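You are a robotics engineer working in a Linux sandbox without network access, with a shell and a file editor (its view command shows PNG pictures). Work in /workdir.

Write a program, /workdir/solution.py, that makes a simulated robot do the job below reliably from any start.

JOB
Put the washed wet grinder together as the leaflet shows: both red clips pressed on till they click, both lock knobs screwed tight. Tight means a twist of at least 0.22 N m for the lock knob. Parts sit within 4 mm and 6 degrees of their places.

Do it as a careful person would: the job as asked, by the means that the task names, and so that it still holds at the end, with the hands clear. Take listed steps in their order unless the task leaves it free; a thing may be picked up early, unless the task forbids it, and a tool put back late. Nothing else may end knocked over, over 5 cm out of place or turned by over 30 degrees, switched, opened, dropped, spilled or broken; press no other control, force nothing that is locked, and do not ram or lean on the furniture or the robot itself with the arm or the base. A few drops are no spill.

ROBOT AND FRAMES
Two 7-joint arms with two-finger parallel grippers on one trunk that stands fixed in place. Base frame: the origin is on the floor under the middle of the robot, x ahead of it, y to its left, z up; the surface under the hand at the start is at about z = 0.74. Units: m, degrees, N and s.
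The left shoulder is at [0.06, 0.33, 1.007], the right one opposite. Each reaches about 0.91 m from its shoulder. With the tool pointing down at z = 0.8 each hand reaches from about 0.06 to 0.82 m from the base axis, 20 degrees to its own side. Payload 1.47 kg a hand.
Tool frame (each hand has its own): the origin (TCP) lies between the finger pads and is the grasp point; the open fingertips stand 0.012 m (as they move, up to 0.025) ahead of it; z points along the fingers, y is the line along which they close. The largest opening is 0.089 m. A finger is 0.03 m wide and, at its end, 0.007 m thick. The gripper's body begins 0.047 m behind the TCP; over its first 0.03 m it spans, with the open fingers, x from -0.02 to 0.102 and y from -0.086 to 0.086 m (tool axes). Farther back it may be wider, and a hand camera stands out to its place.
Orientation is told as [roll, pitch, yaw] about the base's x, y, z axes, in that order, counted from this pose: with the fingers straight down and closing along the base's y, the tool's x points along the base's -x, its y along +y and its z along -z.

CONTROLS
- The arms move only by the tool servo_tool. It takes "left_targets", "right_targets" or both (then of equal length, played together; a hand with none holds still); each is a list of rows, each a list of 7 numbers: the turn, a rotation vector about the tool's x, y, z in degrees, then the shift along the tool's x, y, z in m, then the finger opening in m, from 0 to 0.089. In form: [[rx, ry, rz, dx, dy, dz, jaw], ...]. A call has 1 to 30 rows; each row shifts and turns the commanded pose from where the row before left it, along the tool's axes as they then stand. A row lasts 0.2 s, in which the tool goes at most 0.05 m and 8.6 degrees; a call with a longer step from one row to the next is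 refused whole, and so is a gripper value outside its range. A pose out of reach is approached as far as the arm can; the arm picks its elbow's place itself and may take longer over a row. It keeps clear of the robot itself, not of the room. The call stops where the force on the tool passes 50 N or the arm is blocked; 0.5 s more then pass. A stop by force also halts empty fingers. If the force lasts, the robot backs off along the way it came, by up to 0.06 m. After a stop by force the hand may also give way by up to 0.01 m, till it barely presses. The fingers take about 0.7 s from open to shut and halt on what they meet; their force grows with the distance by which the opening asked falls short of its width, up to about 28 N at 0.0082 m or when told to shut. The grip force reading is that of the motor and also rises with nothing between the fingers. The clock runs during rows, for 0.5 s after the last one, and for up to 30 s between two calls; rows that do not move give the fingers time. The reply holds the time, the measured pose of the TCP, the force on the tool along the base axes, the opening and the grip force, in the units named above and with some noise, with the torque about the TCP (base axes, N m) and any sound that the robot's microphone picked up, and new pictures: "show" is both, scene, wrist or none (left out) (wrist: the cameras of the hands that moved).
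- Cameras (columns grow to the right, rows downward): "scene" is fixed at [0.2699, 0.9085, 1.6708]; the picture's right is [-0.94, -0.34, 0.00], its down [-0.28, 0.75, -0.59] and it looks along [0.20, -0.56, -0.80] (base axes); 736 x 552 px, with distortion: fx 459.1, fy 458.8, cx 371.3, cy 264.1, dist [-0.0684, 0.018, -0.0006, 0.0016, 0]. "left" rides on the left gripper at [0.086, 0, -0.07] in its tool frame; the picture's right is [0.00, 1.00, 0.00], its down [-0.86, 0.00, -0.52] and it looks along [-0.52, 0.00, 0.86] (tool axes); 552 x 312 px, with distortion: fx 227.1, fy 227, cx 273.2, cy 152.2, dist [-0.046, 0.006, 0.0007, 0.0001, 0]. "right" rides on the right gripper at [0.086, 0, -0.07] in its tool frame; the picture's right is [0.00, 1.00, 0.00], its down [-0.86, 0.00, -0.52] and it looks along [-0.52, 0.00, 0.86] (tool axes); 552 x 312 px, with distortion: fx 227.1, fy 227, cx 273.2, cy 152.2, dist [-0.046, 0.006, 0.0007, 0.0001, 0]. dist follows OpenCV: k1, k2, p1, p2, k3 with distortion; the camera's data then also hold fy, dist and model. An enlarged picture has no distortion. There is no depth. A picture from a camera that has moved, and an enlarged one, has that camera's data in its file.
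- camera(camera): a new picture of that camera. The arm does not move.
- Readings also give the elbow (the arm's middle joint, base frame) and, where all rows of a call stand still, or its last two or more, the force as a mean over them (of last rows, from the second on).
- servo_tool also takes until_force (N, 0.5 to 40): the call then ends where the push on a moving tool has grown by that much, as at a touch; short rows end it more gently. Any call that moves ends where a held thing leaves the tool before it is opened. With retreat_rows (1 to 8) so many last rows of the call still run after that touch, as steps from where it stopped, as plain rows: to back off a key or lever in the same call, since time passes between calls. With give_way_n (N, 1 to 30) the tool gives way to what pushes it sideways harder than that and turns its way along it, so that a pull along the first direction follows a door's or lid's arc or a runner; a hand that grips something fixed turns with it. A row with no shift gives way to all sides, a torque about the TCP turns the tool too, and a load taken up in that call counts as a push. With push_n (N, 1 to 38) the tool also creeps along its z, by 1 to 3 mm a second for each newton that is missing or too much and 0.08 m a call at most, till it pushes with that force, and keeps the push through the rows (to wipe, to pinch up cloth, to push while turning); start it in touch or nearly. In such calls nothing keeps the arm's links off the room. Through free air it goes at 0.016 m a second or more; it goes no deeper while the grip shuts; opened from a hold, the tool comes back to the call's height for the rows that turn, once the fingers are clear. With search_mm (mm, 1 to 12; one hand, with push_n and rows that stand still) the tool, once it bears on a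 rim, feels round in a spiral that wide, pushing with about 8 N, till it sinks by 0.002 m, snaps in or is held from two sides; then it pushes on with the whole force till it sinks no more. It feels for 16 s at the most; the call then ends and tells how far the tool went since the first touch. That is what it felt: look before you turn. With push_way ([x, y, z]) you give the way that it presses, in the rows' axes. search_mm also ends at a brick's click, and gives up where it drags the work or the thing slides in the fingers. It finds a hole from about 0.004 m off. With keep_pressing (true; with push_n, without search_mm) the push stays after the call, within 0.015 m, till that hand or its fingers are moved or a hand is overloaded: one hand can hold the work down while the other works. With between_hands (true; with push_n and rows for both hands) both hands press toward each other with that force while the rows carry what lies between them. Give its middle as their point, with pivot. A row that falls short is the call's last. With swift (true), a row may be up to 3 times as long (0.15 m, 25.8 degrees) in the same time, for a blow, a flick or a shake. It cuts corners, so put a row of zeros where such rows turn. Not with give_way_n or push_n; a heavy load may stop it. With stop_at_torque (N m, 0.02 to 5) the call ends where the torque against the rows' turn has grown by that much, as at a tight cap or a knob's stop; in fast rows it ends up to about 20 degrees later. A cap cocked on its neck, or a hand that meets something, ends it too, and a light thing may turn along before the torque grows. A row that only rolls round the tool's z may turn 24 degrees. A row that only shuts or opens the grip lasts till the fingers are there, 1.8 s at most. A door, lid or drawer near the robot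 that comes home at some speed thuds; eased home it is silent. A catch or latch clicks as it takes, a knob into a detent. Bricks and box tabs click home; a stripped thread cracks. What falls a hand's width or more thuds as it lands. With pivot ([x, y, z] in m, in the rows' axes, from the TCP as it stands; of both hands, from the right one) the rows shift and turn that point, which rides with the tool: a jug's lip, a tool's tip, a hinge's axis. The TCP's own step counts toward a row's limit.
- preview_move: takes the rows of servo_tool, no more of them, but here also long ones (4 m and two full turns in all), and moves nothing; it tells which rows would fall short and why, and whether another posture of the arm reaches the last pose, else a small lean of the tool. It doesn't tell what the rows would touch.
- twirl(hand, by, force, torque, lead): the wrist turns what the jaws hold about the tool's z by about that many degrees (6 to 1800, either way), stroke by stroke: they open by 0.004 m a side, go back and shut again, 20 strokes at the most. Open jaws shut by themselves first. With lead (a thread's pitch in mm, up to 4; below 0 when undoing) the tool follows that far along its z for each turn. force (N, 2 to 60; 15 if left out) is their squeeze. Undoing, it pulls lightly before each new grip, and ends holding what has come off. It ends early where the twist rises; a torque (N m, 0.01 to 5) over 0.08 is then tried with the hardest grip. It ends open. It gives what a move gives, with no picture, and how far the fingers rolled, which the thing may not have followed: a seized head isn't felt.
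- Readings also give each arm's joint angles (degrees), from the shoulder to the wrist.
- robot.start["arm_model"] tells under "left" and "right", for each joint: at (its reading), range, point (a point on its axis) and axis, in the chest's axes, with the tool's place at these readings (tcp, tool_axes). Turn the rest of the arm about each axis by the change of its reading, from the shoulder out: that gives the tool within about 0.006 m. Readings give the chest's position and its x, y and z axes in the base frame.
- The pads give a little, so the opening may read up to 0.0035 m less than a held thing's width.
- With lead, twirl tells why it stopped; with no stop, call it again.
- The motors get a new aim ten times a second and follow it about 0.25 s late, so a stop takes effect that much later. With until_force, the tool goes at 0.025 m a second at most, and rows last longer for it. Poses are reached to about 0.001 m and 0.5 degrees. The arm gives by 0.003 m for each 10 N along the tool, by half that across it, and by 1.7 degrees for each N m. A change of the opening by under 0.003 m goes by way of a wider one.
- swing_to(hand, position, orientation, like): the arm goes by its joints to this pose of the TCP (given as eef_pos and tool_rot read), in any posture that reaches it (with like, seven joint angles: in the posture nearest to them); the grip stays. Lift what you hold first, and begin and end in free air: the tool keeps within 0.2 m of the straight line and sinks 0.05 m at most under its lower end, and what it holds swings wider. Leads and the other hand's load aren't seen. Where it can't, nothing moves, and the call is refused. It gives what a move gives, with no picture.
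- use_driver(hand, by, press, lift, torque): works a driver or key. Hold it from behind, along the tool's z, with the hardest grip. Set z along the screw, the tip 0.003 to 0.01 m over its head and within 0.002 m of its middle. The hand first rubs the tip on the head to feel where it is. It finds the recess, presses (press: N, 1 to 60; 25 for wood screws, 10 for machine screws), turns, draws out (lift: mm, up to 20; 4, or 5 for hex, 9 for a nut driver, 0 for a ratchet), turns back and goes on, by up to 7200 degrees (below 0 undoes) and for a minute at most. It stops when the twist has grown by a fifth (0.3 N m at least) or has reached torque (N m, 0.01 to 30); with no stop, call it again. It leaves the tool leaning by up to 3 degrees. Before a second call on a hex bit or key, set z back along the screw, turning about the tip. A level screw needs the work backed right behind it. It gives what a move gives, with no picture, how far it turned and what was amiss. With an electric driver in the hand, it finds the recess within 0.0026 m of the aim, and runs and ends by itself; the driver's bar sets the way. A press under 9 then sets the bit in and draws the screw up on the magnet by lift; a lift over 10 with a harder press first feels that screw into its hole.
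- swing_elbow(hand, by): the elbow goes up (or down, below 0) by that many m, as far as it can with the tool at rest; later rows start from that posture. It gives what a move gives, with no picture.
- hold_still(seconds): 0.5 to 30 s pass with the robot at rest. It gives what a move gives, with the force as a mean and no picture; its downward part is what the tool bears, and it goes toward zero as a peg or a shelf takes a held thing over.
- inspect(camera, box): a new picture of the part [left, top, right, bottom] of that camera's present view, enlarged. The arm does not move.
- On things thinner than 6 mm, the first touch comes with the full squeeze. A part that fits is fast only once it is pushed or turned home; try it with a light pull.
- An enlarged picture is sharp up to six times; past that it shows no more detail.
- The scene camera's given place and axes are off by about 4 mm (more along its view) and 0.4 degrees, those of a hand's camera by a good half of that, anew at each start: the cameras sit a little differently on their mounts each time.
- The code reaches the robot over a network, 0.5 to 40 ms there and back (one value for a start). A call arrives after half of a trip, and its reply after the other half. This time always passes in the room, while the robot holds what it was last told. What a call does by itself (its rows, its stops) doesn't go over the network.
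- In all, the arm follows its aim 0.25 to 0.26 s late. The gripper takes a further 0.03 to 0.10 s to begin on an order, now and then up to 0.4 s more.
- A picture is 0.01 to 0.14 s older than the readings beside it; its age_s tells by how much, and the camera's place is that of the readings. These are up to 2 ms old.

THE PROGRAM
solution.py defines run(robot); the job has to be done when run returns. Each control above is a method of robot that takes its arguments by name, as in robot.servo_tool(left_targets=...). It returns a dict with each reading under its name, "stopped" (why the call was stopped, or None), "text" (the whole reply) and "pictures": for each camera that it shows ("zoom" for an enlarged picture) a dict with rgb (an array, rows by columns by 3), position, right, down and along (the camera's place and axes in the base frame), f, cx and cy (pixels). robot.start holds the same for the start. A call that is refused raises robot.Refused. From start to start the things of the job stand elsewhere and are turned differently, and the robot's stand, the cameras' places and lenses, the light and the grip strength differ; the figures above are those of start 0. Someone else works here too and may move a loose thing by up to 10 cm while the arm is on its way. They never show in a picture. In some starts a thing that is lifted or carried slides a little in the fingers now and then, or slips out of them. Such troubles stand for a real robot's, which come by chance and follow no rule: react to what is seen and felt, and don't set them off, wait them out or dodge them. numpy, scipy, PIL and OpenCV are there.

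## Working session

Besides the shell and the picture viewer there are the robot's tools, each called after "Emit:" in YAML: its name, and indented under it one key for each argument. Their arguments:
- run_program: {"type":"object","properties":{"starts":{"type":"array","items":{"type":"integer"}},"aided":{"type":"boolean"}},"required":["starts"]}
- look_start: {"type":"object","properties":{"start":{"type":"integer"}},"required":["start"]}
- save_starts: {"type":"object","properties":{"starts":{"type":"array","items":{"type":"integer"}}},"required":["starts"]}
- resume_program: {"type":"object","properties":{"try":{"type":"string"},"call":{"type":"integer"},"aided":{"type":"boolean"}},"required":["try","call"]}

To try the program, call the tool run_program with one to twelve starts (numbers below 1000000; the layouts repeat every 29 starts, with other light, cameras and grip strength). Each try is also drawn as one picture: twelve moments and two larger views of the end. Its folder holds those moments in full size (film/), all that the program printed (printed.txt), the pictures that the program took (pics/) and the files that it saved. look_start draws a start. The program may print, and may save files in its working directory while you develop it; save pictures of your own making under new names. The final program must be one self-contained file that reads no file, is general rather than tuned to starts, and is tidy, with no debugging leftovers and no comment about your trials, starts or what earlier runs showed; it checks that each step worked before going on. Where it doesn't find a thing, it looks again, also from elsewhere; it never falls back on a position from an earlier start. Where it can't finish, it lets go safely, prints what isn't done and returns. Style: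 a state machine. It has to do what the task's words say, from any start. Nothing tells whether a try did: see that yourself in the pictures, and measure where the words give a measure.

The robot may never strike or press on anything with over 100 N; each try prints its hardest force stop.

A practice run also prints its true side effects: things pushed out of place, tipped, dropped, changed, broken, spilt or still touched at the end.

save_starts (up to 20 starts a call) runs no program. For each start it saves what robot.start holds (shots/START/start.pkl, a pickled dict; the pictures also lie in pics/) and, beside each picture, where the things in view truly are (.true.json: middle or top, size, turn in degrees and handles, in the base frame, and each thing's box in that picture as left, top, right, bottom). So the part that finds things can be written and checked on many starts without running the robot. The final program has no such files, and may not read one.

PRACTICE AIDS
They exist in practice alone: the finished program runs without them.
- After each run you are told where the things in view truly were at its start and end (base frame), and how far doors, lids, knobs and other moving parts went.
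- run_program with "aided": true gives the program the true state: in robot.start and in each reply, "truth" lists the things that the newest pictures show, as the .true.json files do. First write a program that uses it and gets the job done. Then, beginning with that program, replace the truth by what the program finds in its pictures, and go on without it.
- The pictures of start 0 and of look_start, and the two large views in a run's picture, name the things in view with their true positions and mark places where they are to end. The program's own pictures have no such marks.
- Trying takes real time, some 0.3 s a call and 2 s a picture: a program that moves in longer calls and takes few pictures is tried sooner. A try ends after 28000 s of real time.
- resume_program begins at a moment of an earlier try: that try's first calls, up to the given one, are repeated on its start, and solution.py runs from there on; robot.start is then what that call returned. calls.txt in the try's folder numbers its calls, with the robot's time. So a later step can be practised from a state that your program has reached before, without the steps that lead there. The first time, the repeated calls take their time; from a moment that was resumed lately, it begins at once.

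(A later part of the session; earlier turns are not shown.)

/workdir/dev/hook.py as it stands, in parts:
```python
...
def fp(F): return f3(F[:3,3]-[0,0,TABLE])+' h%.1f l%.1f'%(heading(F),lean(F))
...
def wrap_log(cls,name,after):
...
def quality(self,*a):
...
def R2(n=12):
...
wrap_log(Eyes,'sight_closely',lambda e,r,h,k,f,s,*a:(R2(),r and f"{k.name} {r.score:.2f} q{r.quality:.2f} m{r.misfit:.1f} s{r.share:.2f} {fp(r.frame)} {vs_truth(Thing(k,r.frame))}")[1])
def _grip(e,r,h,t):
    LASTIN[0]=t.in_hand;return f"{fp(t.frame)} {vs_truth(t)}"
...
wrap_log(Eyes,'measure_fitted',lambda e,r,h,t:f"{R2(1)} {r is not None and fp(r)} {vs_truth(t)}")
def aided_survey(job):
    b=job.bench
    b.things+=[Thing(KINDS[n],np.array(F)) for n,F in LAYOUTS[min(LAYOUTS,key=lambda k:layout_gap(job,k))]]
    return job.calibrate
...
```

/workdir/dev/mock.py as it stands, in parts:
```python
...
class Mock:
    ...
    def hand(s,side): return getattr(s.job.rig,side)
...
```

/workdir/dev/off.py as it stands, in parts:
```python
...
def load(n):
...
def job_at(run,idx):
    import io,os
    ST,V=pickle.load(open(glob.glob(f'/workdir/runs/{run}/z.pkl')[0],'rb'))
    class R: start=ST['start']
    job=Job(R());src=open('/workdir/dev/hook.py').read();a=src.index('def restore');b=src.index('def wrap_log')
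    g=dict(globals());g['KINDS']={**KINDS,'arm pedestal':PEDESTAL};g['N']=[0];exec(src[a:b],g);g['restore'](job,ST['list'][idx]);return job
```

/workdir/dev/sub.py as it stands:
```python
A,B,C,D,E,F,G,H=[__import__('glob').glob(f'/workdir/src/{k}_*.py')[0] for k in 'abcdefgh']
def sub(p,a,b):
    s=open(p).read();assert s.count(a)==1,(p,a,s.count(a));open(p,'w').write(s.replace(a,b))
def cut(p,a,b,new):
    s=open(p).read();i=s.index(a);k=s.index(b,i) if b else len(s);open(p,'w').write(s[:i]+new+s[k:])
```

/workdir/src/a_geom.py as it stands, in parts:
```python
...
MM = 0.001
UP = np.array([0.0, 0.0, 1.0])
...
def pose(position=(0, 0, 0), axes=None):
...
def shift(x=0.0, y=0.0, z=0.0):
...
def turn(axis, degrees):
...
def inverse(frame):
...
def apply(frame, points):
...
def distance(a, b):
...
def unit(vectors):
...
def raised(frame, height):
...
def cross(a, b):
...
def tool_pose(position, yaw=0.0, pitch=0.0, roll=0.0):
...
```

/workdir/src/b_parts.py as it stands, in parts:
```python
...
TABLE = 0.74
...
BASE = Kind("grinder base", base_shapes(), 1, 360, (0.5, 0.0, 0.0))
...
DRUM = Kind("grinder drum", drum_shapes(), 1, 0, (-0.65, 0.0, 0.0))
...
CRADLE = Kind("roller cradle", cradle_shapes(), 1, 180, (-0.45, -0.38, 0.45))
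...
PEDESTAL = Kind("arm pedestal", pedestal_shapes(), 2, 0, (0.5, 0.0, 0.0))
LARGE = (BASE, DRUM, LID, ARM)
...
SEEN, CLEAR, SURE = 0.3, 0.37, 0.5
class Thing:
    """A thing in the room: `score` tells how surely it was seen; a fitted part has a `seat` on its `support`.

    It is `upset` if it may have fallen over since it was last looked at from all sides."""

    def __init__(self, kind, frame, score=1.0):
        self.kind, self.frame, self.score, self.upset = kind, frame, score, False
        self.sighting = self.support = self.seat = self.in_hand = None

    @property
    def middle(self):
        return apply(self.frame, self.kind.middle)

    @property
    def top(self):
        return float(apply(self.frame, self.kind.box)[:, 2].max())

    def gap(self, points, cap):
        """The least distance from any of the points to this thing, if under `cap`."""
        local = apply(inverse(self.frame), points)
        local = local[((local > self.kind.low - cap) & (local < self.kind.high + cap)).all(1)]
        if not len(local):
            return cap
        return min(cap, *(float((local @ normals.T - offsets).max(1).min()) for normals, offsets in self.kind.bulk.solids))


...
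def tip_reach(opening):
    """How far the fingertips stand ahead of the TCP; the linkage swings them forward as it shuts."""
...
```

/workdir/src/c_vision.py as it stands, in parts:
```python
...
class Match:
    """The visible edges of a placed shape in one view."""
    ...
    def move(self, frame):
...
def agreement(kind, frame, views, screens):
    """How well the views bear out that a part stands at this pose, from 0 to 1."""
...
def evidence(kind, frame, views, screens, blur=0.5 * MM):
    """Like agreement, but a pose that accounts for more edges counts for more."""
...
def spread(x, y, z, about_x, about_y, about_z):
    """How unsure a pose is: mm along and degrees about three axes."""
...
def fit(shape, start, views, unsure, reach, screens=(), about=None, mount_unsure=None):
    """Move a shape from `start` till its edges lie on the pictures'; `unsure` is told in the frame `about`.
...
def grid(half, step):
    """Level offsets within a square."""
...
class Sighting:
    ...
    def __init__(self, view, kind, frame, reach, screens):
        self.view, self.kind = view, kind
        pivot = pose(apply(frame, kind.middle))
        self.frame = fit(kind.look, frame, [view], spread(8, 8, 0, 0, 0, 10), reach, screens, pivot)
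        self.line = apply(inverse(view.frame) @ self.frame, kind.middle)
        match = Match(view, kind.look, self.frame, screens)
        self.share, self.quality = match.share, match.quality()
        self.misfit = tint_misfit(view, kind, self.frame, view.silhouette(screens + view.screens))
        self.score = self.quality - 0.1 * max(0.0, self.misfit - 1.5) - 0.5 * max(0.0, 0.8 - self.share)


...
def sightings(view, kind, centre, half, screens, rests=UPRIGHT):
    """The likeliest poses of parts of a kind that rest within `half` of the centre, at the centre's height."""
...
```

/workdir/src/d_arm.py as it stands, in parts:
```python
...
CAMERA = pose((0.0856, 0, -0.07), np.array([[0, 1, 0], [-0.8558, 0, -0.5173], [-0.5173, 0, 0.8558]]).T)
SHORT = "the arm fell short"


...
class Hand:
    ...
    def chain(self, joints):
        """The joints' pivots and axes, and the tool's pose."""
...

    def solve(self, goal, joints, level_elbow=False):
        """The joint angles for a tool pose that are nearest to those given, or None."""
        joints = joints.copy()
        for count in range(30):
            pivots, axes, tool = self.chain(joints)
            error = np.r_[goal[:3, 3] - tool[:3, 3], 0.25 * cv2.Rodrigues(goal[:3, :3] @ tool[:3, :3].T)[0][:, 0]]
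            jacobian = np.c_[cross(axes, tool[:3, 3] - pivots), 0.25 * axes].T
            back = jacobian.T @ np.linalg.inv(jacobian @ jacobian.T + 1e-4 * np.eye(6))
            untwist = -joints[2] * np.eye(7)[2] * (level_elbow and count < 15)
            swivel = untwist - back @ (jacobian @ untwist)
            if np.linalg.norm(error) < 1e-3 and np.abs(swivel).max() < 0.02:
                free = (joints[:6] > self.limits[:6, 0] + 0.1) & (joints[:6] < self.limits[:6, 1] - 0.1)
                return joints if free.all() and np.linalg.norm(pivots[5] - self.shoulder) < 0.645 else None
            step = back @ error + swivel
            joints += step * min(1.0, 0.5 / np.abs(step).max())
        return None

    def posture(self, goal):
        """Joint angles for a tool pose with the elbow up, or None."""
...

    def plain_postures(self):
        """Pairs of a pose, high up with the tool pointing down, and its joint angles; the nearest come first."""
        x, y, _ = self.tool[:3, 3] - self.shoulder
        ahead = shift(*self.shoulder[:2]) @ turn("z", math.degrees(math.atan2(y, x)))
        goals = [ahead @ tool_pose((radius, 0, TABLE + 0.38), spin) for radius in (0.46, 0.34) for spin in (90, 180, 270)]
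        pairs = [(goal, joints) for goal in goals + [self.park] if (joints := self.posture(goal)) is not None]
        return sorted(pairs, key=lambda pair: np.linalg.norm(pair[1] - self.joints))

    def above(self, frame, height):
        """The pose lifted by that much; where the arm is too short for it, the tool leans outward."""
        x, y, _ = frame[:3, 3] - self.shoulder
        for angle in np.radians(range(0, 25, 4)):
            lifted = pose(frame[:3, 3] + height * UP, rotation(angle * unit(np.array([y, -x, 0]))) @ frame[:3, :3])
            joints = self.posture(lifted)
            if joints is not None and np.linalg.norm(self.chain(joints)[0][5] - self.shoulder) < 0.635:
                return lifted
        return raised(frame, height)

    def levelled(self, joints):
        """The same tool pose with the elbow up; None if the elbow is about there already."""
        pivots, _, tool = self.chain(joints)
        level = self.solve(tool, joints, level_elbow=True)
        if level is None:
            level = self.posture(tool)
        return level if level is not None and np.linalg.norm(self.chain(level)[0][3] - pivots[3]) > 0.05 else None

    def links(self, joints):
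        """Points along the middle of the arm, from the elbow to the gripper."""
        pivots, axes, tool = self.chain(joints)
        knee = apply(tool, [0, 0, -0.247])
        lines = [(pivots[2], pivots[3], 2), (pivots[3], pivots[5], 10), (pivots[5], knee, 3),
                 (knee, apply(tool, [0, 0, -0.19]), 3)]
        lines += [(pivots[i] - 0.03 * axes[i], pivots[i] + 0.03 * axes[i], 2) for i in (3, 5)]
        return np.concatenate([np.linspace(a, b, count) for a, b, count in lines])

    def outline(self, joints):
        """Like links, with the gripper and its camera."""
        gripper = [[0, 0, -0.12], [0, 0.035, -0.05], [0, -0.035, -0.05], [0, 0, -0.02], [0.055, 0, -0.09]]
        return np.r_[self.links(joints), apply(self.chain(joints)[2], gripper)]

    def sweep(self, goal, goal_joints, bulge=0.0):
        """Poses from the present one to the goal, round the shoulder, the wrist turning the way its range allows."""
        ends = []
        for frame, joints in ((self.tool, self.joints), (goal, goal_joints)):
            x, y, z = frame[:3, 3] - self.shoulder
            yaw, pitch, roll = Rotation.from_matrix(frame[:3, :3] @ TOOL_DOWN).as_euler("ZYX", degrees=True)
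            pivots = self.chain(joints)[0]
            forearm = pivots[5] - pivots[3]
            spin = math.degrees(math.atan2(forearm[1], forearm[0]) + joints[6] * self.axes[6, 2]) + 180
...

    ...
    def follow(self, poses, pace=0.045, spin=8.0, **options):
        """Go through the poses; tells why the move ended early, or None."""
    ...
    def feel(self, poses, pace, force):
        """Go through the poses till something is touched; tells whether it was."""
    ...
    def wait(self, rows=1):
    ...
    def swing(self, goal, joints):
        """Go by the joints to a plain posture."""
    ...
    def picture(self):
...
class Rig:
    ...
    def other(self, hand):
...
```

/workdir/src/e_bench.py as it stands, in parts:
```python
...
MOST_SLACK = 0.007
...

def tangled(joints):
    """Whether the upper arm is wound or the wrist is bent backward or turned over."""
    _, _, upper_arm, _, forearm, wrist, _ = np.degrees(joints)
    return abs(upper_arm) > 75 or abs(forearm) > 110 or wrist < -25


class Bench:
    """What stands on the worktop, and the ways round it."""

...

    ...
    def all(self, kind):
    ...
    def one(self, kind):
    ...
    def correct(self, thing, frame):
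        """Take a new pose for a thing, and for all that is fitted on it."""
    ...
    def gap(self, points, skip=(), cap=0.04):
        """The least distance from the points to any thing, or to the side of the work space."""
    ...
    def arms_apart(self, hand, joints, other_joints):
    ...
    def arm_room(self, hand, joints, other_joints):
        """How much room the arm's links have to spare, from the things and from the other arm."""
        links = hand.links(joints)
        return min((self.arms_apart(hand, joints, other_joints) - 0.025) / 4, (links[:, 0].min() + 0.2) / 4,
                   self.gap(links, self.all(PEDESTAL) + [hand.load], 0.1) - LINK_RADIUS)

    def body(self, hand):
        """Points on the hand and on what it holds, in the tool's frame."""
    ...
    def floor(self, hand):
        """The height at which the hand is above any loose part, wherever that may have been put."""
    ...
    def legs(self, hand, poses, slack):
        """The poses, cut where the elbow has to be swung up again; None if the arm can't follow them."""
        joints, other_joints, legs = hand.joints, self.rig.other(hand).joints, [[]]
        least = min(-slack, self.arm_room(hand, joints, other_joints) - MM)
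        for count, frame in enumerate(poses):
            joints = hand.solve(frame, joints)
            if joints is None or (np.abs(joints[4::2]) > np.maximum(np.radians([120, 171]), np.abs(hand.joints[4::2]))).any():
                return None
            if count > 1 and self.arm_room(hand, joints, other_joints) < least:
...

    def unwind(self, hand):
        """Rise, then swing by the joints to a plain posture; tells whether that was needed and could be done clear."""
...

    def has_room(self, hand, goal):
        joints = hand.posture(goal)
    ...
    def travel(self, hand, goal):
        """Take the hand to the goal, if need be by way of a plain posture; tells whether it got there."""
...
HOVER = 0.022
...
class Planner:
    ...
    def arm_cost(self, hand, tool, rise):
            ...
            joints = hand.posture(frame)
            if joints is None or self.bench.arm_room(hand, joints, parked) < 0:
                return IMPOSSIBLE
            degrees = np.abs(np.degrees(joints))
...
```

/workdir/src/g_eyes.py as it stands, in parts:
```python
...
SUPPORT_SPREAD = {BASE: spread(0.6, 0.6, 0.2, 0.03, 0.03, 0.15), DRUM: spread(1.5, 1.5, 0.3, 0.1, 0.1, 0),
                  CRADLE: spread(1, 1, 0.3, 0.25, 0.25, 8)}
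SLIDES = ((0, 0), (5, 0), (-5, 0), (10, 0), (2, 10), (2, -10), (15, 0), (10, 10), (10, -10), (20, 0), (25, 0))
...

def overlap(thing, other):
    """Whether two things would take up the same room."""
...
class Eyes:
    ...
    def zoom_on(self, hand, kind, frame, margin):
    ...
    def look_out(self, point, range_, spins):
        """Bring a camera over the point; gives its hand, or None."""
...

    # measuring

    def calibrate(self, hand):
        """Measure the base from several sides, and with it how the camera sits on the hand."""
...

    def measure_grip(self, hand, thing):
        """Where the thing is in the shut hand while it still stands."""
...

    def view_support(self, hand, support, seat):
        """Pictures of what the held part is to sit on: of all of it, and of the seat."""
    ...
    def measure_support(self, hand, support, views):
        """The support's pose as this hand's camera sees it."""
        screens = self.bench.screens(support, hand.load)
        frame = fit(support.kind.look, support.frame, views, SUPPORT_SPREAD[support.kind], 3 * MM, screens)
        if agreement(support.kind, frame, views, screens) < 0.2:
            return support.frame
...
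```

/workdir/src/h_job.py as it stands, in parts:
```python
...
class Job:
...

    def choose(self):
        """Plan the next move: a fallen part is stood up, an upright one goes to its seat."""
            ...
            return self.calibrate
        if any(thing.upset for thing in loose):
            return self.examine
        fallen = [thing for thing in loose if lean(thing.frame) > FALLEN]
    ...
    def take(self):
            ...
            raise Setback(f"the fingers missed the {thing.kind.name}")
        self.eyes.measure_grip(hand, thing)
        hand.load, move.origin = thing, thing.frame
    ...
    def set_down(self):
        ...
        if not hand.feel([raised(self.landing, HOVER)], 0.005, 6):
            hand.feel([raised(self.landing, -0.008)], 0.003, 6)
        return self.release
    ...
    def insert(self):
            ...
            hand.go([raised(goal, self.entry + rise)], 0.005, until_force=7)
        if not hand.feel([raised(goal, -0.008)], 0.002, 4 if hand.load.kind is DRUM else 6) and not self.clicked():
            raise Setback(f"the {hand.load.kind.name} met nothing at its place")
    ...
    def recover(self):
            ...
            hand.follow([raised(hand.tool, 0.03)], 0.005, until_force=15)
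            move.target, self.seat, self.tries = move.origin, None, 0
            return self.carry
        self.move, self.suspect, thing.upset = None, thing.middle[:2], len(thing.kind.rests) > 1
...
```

```bash
cd /workdir; cat > /tmp/e.py <<'E'
exec(open('/workdir/dev/sub.py').read())
# vision
sub(C,"""        self.score = self.quality - 0.1 * max(0.0, self.misfit - 1.5) - 0.5 * max(0.0, 0.8 - self.share)
""","""        off_colour = np.clip(0.1 * (self.misfit - 1.5), 0.0, 0.2 if kind in LARGE else 1.0)
        self.score = self.quality - off_colour - 0.5 * max(0.0, 0.8 - self.share)
""")
# arm
sub(D,'''SHORT = "the arm fell short"
''','''REACH = 0.645
SHORT = "the arm fell short"
''')
sub(D,'''    def solve(self, goal, joints, level_elbow=False):
''','''    def stretch(self, joints):
        return np.linalg.norm(self.chain(joints)[0][5] - self.shoulder)

    def solve(self, goal, joints, level_elbow=False, reach=REACH):
''')
sub(D,"np.linalg.norm(pivots[5] - self.shoulder) < 0.645 else None","np.linalg.norm(pivots[5] - self.shoulder) < reach else None")
sub(D,"np.linalg.norm(self.chain(joints)[0][5] - self.shoulder) < 0.635:","self.stretch(joints) < REACH - 0.01:")
cut(D,"    def plain_postures(self):","    def above(",'''    def plain_postures(self, height):
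        """Pairs of a pose, at that height with the tool pointing down, and its joint angles; the nearest come first."""
        x, y, _ = self.tool[:3, 3] - self.shoulder
        ahead = shift(*self.shoulder[:2]) @ turn("z", math.degrees(math.atan2(y, x)))
        goals = [ahead @ tool_pose((radius, 0, height), spin) for radius in (0.46, 0.34) for spin in (90, 180, 270)]
        pairs = [(goal, joints) for goal in goals if (joints := self.posture(goal)) is not None]
        return sorted(pairs, key=lambda pair: np.linalg.norm(pair[1] - self.joints))

''')
cut(D,"        level = self.solve(tool, joints, level_elbow=True)\n        if level is None","    def links(",'''        level = self.solve(tool, joints, level_elbow=True) if abs(joints[2]) < 1.2 else None
        if level is None:
            level = self.posture(tool)
        return level if level is not None and np.linalg.norm(self.chain(level)[0][3] - pivots[3]) > 0.05 else None

''')
cut(D,"    def outline(","    def sweep(",'''    def outline(self, joints):
        """Like links, with the upper arm, the gripper and its camera."""
        pivots, _, tool = self.chain(joints)
        gripper = [[0, 0, -0.12], [0, 0.035, -0.05], [0, -0.035, -0.05], [0, 0, -0.02], [0.055, 0, -0.09]]
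        return np.r_[np.linspace(self.shoulder, pivots[2], 6), self.links(joints), apply(tool, gripper)]

''')
# bench
cut(E,"def tangled(joints):","class Bench:",'''def tangled(joints):
    """Whether the wrist is bent backward or turned over."""
    forearm, wrist = np.degrees(joints[4:6])
    return abs(forearm) > 110 or wrist < -25


''')
sub(E,"(self.arms_apart(hand, joints, other_joints) - 0.025) / 4","(self.arms_apart(hand, joints, other_joints) - 0.042) / 4")
sub(E,'''        least = min(-slack, self.arm_room(hand, joints, other_joints) - MM)
        for count, frame in enumerate(poses):
            joints = hand.solve(frame, joints)
''','''        least = min(-slack, self.arm_room(hand, joints, other_joints) - MM)
        reach = max(REACH, hand.stretch(joints) + 4 * MM)
        for count, frame in enumerate(poses):
            joints = hand.solve(frame, joints, reach=reach)
''')
cut(E,"    def unwind(self, hand):","    def has_room(",'''    def can_swing(self, hand, goal, goal_joints):
        """Whether a swing is sure to be clear: it keeps within 0.2 m of the straight line and sinks 0.05 m at most."""
        ends, other_joints = np.array([hand.tool[:3, 3], goal[:3, 3]]), self.rig.other(hand).joints
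        radius = distance(hand.tool, goal) / 2 + 0.25
        offsets = grid(radius, 0.02).reshape(-1, 3)
        lowest = ends[:, 2].min() - 0.05 - self.body(hand)[:, 2].max()
        swept = np.r_[ends.mean(0)[:2], lowest] + offsets[np.linalg.norm(offsets, axis=1) < radius]
        rooms = [self.arm_room(hand, joints, other_joints) for joints in np.linspace(hand.joints, goal_joints, 24)]
        return (lowest > self.floor(hand) and self.gap(swept, self.all(PEDESTAL) + [hand.load]) > 0.01
                and min(rooms) > min(rooms[0], 0.0) - MM)

    def unwind(self, hand):
        """Rise, then swing by the joints to a plain posture; tells whether that was needed and could be done."""
        height = TABLE + 0.35 + self.body(hand)[:, 2].max()
        postures = hand.plain_postures(height)
        if not postures or np.abs(postures[0][1] - hand.joints).max() < 0.2 or (hand.load and hand.load.kind is DRUM):
            return False
        climb = height - hand.tool[2, 3]
        for rise in (climb, climb / 2) if climb > 0 else ():
            if self.legs(hand, [raised(hand.tool, share * rise) for share in (0.25, 0.5, 0.75, 1.0)], MOST_SLACK):
                hand.follow([raised(hand.tool, rise)], 0.03)
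                break
        for goal, joints in postures:
            if self.can_swing(hand, goal, joints):
                hand.swing(goal, joints)
                return True
        return False

''')
sub(E,'''            if joints is None or self.bench.arm_room(hand, joints, parked) < 0:
''','''            if joints is None or abs(joints[6]) > math.radians(153) or self.bench.arm_room(hand, joints, parked) < 0:
''')
# eyes
sub(G,'''def overlap(thing, other):''','''def pad_frame(tool):
    """The middle of the pads, with y across them and z upward along them."""
    across = tool[:3, 1]
    upward = unit(UP - across * across[2])
    return pose(apply(tool, [0, 0, 0.01]), np.c_[cross(across, upward), across, upward])


def overlap(thing, other):''')
cut(G,"    def measure_grip(self, hand, thing):","    def view_support(",'''    def measure_grip(self, hand, thing, grip):
        """Where the thing is in the shut hand while it still stands; all but the drum are pushed to the pads' middle."""
        hand.wait()
        view = self.zoom_on(hand, thing.kind, thing.frame, 0.006)
        pads, start, unsure = pad_frame(view.tool), thing.frame, spread(3, 3, 0.1, 0.1, 0.1, 5)
        if thing.kind is not DRUM:
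            aside = apply(inverse(view.tool) @ start, grip.frame[:3, 3])[1]
            start, unsure = shift(*-aside * pads[:3, 1]) @ start, spread(3, 0.2, 0.1, 0.1, 0.1, 5)
        thing.frame = fit(thing.kind.look, start, [view], unsure, 2.5 * MM, self.bench.screens(thing), pads)
        thing.in_hand = inverse(view.tool) @ thing.frame

    def measure_slide(self, hand):
        """Allow for any slide of the held thing, which goes down along the pads and round their middle."""
        thing, shape = hand.load, hand.load.kind.look
        hand.wait()
        view = self.zoom_on(hand, thing.kind, hand.tool @ thing.in_hand, 0.012)
        held, screens, pads = view.tool @ thing.in_hand, self.bench.screens(thing), pad_frame(view.tool)
        rated = [(Match(view, shape, held, screens).quality() + 0.03, held)]
        for drop, tilt in SLIDES:
            start = pads @ shift(z=-drop * MM) @ turn("y", tilt) @ inverse(pads) @ held
            frame = fit(shape, start, [view], spread(0.7, 0.3, 4, 0.5, 5, 2), 3 * MM, screens, pads)
            match, (x, _, z) = Match(view, shape, frame, screens), apply(inverse(view.tool) @ frame, thing.kind.bulk.point).T
            pinched = ((np.abs(x) < 0.015) & (z < tip_reach(hand.width) - MM)).any()
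            climb = apply(frame @ inverse(held), pads[:3, 3])[2] - pads[2, 3]
            if pinched and len(match.index) > 15 and match.quality() > SEEN:
                rated.append((match.quality() - 0.02 * bool(drop) - 0.04 * max(0.0, climb / MM - 0.5), frame))
            if max(quality for quality, _ in rated) > 0.55:
                break
        thing.frame = max(rated, key=lambda item: item[0])[1]
        thing.in_hand = inverse(view.tool) @ thing.frame

''')
sub(G,'''        screens = self.bench.screens(support, hand.load)
        frame = fit(support.kind.look, support.frame, views, SUPPORT_SPREAD[support.kind], 3 * MM, screens)
''','''        screens, start = self.bench.screens(support, hand.load), support.frame
        if support.support:
            start = raised(start, (support.support.frame @ support.seat.frame)[2, 3] - start[2, 3])
        frame = fit(support.kind.look, start, views, SUPPORT_SPREAD[support.kind], 3 * MM, screens)
''')
sub(G,'''    # measuring

''','''    def view_machine(self):
        """Pictures of the whole machine from above."""
        hands = (self.look_out(self.bench.one(BASE).middle, 0.36, [spin]) for spin in (180, 90, 270))
        return [hand.picture() for hand in hands if hand]

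    def find_machine(self, views):
        """Find anew where the base stands and how the cradle is turned; what is fitted on them goes along."""
        base = self.bench.one(BASE)
        self.find_again(base, [guess.frame for view in views
                               for guess in sightings(view, BASE, np.r_[base.middle[:2], TABLE], 0.16, [])], views)
        for cradle in self.bench.all(CRADLE):
            if cradle.support:
                self.find_again(cradle, [cradle.frame @ turn("z", angle) for angle in range(-90, 90, 4)], views)

    def find_again(self, thing, guesses, views):
        """Move a thing to the best of the guesses, if the views bear that out clearly better than its known pose."""
        kind, screens = thing.kind, [(drum.kind.bulk, drum.frame) for drum in self.bench.all(DRUM) if thing.support]
        guess = max([thing.frame] + guesses, key=lambda frame: evidence(kind, frame, views, screens, 3 * MM))
        frame = fit(kind.look, guess, views, spread(*(0.5, 0.5) if thing.support else (8, 8), 0, 0, 0, 4), 4 * MM, screens)
        if agreement(kind, frame, views, screens) > max(0.2, agreement(kind, thing.frame, views, screens) + 0.12):
            self.bench.correct(thing, frame)

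    # measuring

''')
# job
sub(H,"self.eyes.measure_grip(hand, thing)","self.eyes.measure_grip(hand, thing, move.grip)")
sub(H,"hand.feel([raised(goal, -0.008)], 0.002, 4 if","hand.feel([raised(goal, -0.013)], 0.002, 4 if")
sub(H,"hand.feel([raised(self.landing, -0.008)], 0.003, 6)","hand.feel([raised(self.landing, -0.013)], 0.003, 6)")
sub(H,'''    def choose(self):''','''    def review(self):
        """A part didn't go on: see whether the machine is still as it was."""
        self.bench.one(BASE).upset, views = False, self.eyes.view_machine()
        if views:
            self.eyes.find_machine(views)
        return self.choose

    def choose(self):''')
sub(H,'''        if any(thing.upset for thing in loose):
''','''        if self.bench.one(BASE).upset:
            return self.review
        if any(thing.upset for thing in loose):
''')
sub(H,'''            move.target, self.seat, self.tries = move.origin, None, 0
''','''            self.bench.one(BASE).upset = bool(self.seat)
            move.target, self.seat, self.tries = move.origin, None, 0
''')
sub(B,'''    It is `upset` if it may have fallen over since it was last looked at from all sides."""''','''    It is `upset` if it may have been disturbed since it was last looked at from all sides."""''')
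sub('/workdir/dev/hook.py','def _grip(e,r,h,t):','def _grip(e,r,h,t,g):')
sub('/workdir/dev/hook.py',"def aided_survey(job):","wrap_log(Eyes,'find_again',lambda e,r,t,g,v:f'{R2(6)} {t.kind.name} {fp(t.frame)} views {len(v)}')\ndef aided_survey(job):")
E
python3 /tmp/e.py; export OMP_NUM_THREADS=1 OPENBLAS_NUM_THREADS=1
(timeout 560 python3 dev/plan_test.py 0,1,2,3,4,5,6,7,8,9,10,11,12,13,14 > /tmp/plan.out 2>&1 &)
cat > /tmp/t.py <<'E'
exec(open('/workdir/dev/mock.py').read())
for run,idxs in (('024_start11',(59,60,80)),('024_start2',(28,)),('025_start38',(23,164)),('025_start36',(23,))):
  for idx in idxs:
    job=job_at(run,idx);m=Mock(job)
    for h in job.rig.hands:
        q=np.degrees(h.joints).round();t0=time.time();m.log=[];p=h.tool[:3,3].round(2)
        goal=h.above(job.landing,HOVER+0.045) if h.load else h.park
        ok=job.bench.travel(h,goal)
        print(run,idx,h.side,q,p,'tangled',tangled(np.radians(q)),h.load and h.load.kind.name,ok,m.log,'%.1fs'%(time.time()-t0),flush=True)
E
python3 /tmp/t.py
```

```text
024_start11 59 left [-29. -25.  -7. 119.  -3.  86. -36.] [0.33 0.55 1.1 ] tangled False None True [] 0.0s
024_start11 59 right [ 49.  59. -10.  20.   8. 101.  87.] [0.51 0.17 1.01] tangled False None False [] 1.7s
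024_start11 60 left [  7. -52.  19. 171.  37.  17. -24.] [0.41 0.21 1.  ] tangled False None True ['servo l10'] 0.2s
024_start11 60 right [ 49.  58.  -9.  22.   8. 101.  87.] [0.51 0.17 1.01] tangled False None False [] 1.6s
024_start11 80 left [  9. -25.  44. 165. -19. -11. -51.] [ 0.32 -0.01  0.92] tangled False None True ['servo l3', 'elbow', 'servo l12', 'elbow', 'servo l5', 'elbow', 'servo l6'] 1.1s
024_start11 80 right [48. 54. -3. 29.  2. 98. 88.] [0.51 0.17 1.02] tangled False None True ['servo r15', 'elbow', 'servo r3'] 0.8s
024_start2 28 left [  78.  -40.  -72.   95.  142.  -95. -175.] [0.34 0.53 1.09] tangled True None True ['swing [-36. -26.  -0. 120.  -0.  86. -90.] 0.0', 'servo l9'] 0.2s
024_start2 28 right [  60.   -9.  -13.  147.   -3.   42. -146.] [ 0.31 -0.06  0.86] tangled False None True ['servo r26'] 0.2s
025_start38 23 left [-83. -25.  92. 106.  26.  75.  46.] [0.52 0.16 1.  ] tangled False None True ['elbow', 'servo l11', 'elbow', 'servo l4'] 0.3s
025_start38 23 right [  1. -37.  -7. 121.  -4.  96.  -5.] [ 0.33 -0.38  1.14] tangled False None True [] 0.0s
025_start38 164 left [-83. -47. 153.  86.  -6.  45.  81.] [ 0.28 -0.29  0.8 ] tangled False lock knob True ['elbow', 'servo l10'] 0.2s
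025_start38 164 right [  2. -38.  -8. 121.  -5.  96.  -4.] [ 0.33 -0.38  1.14] tangled False None True [] 0.0s
025_start36 23 left [-75.  -9.  86. 111.   9.  70.  52.] [0.52 0.21 1.  ] tangled False None True ['servo l5', 'elbow', 'servo l9', 'elbow'] 0.2s
025_start36 23 right [  2. -37.  -8. 121.  -5.  96.  -5.] [ 0.33 -0.38  1.14] tangled False None True [] 0.0s
```

```bash
cd /workdir; ls; ls src dev; wc -l src/*; cat /tmp/plan.out | tail -40
```

```text
dev
pics
runs
shots
solution.py
src
src_old1
src_old2
src_old3
src_old4
src_old5
start0
dev:
ba0.py
build.py
cal0_left.npy
cal0_right.npy
collect.py
det.py
detsum.py
dims.py
dims2.py
gaps.py
hook.py
layouts.pkl
lg.sh
lib0.py
mock.py
mont.py
mount0.pkl
mounts.pkl
off.py
plan_test.py
right_test.py
sub.py
sum.sh
tumble.py
why.py

src:
a_geom.py
b_parts.py
c_vision.py
d_arm.py
e_bench.py
f_steps.py
g_eyes.py
h_job.py
z_main.py
   194 src/a_geom.py
   255 src/b_parts.py
   363 src/c_vision.py
   303 src/d_arm.py
   511 src/e_bench.py
    30 src/f_steps.py
   289 src/g_eyes.py
   425 src/h_job.py
     4 src/z_main.py
  2374 total
```

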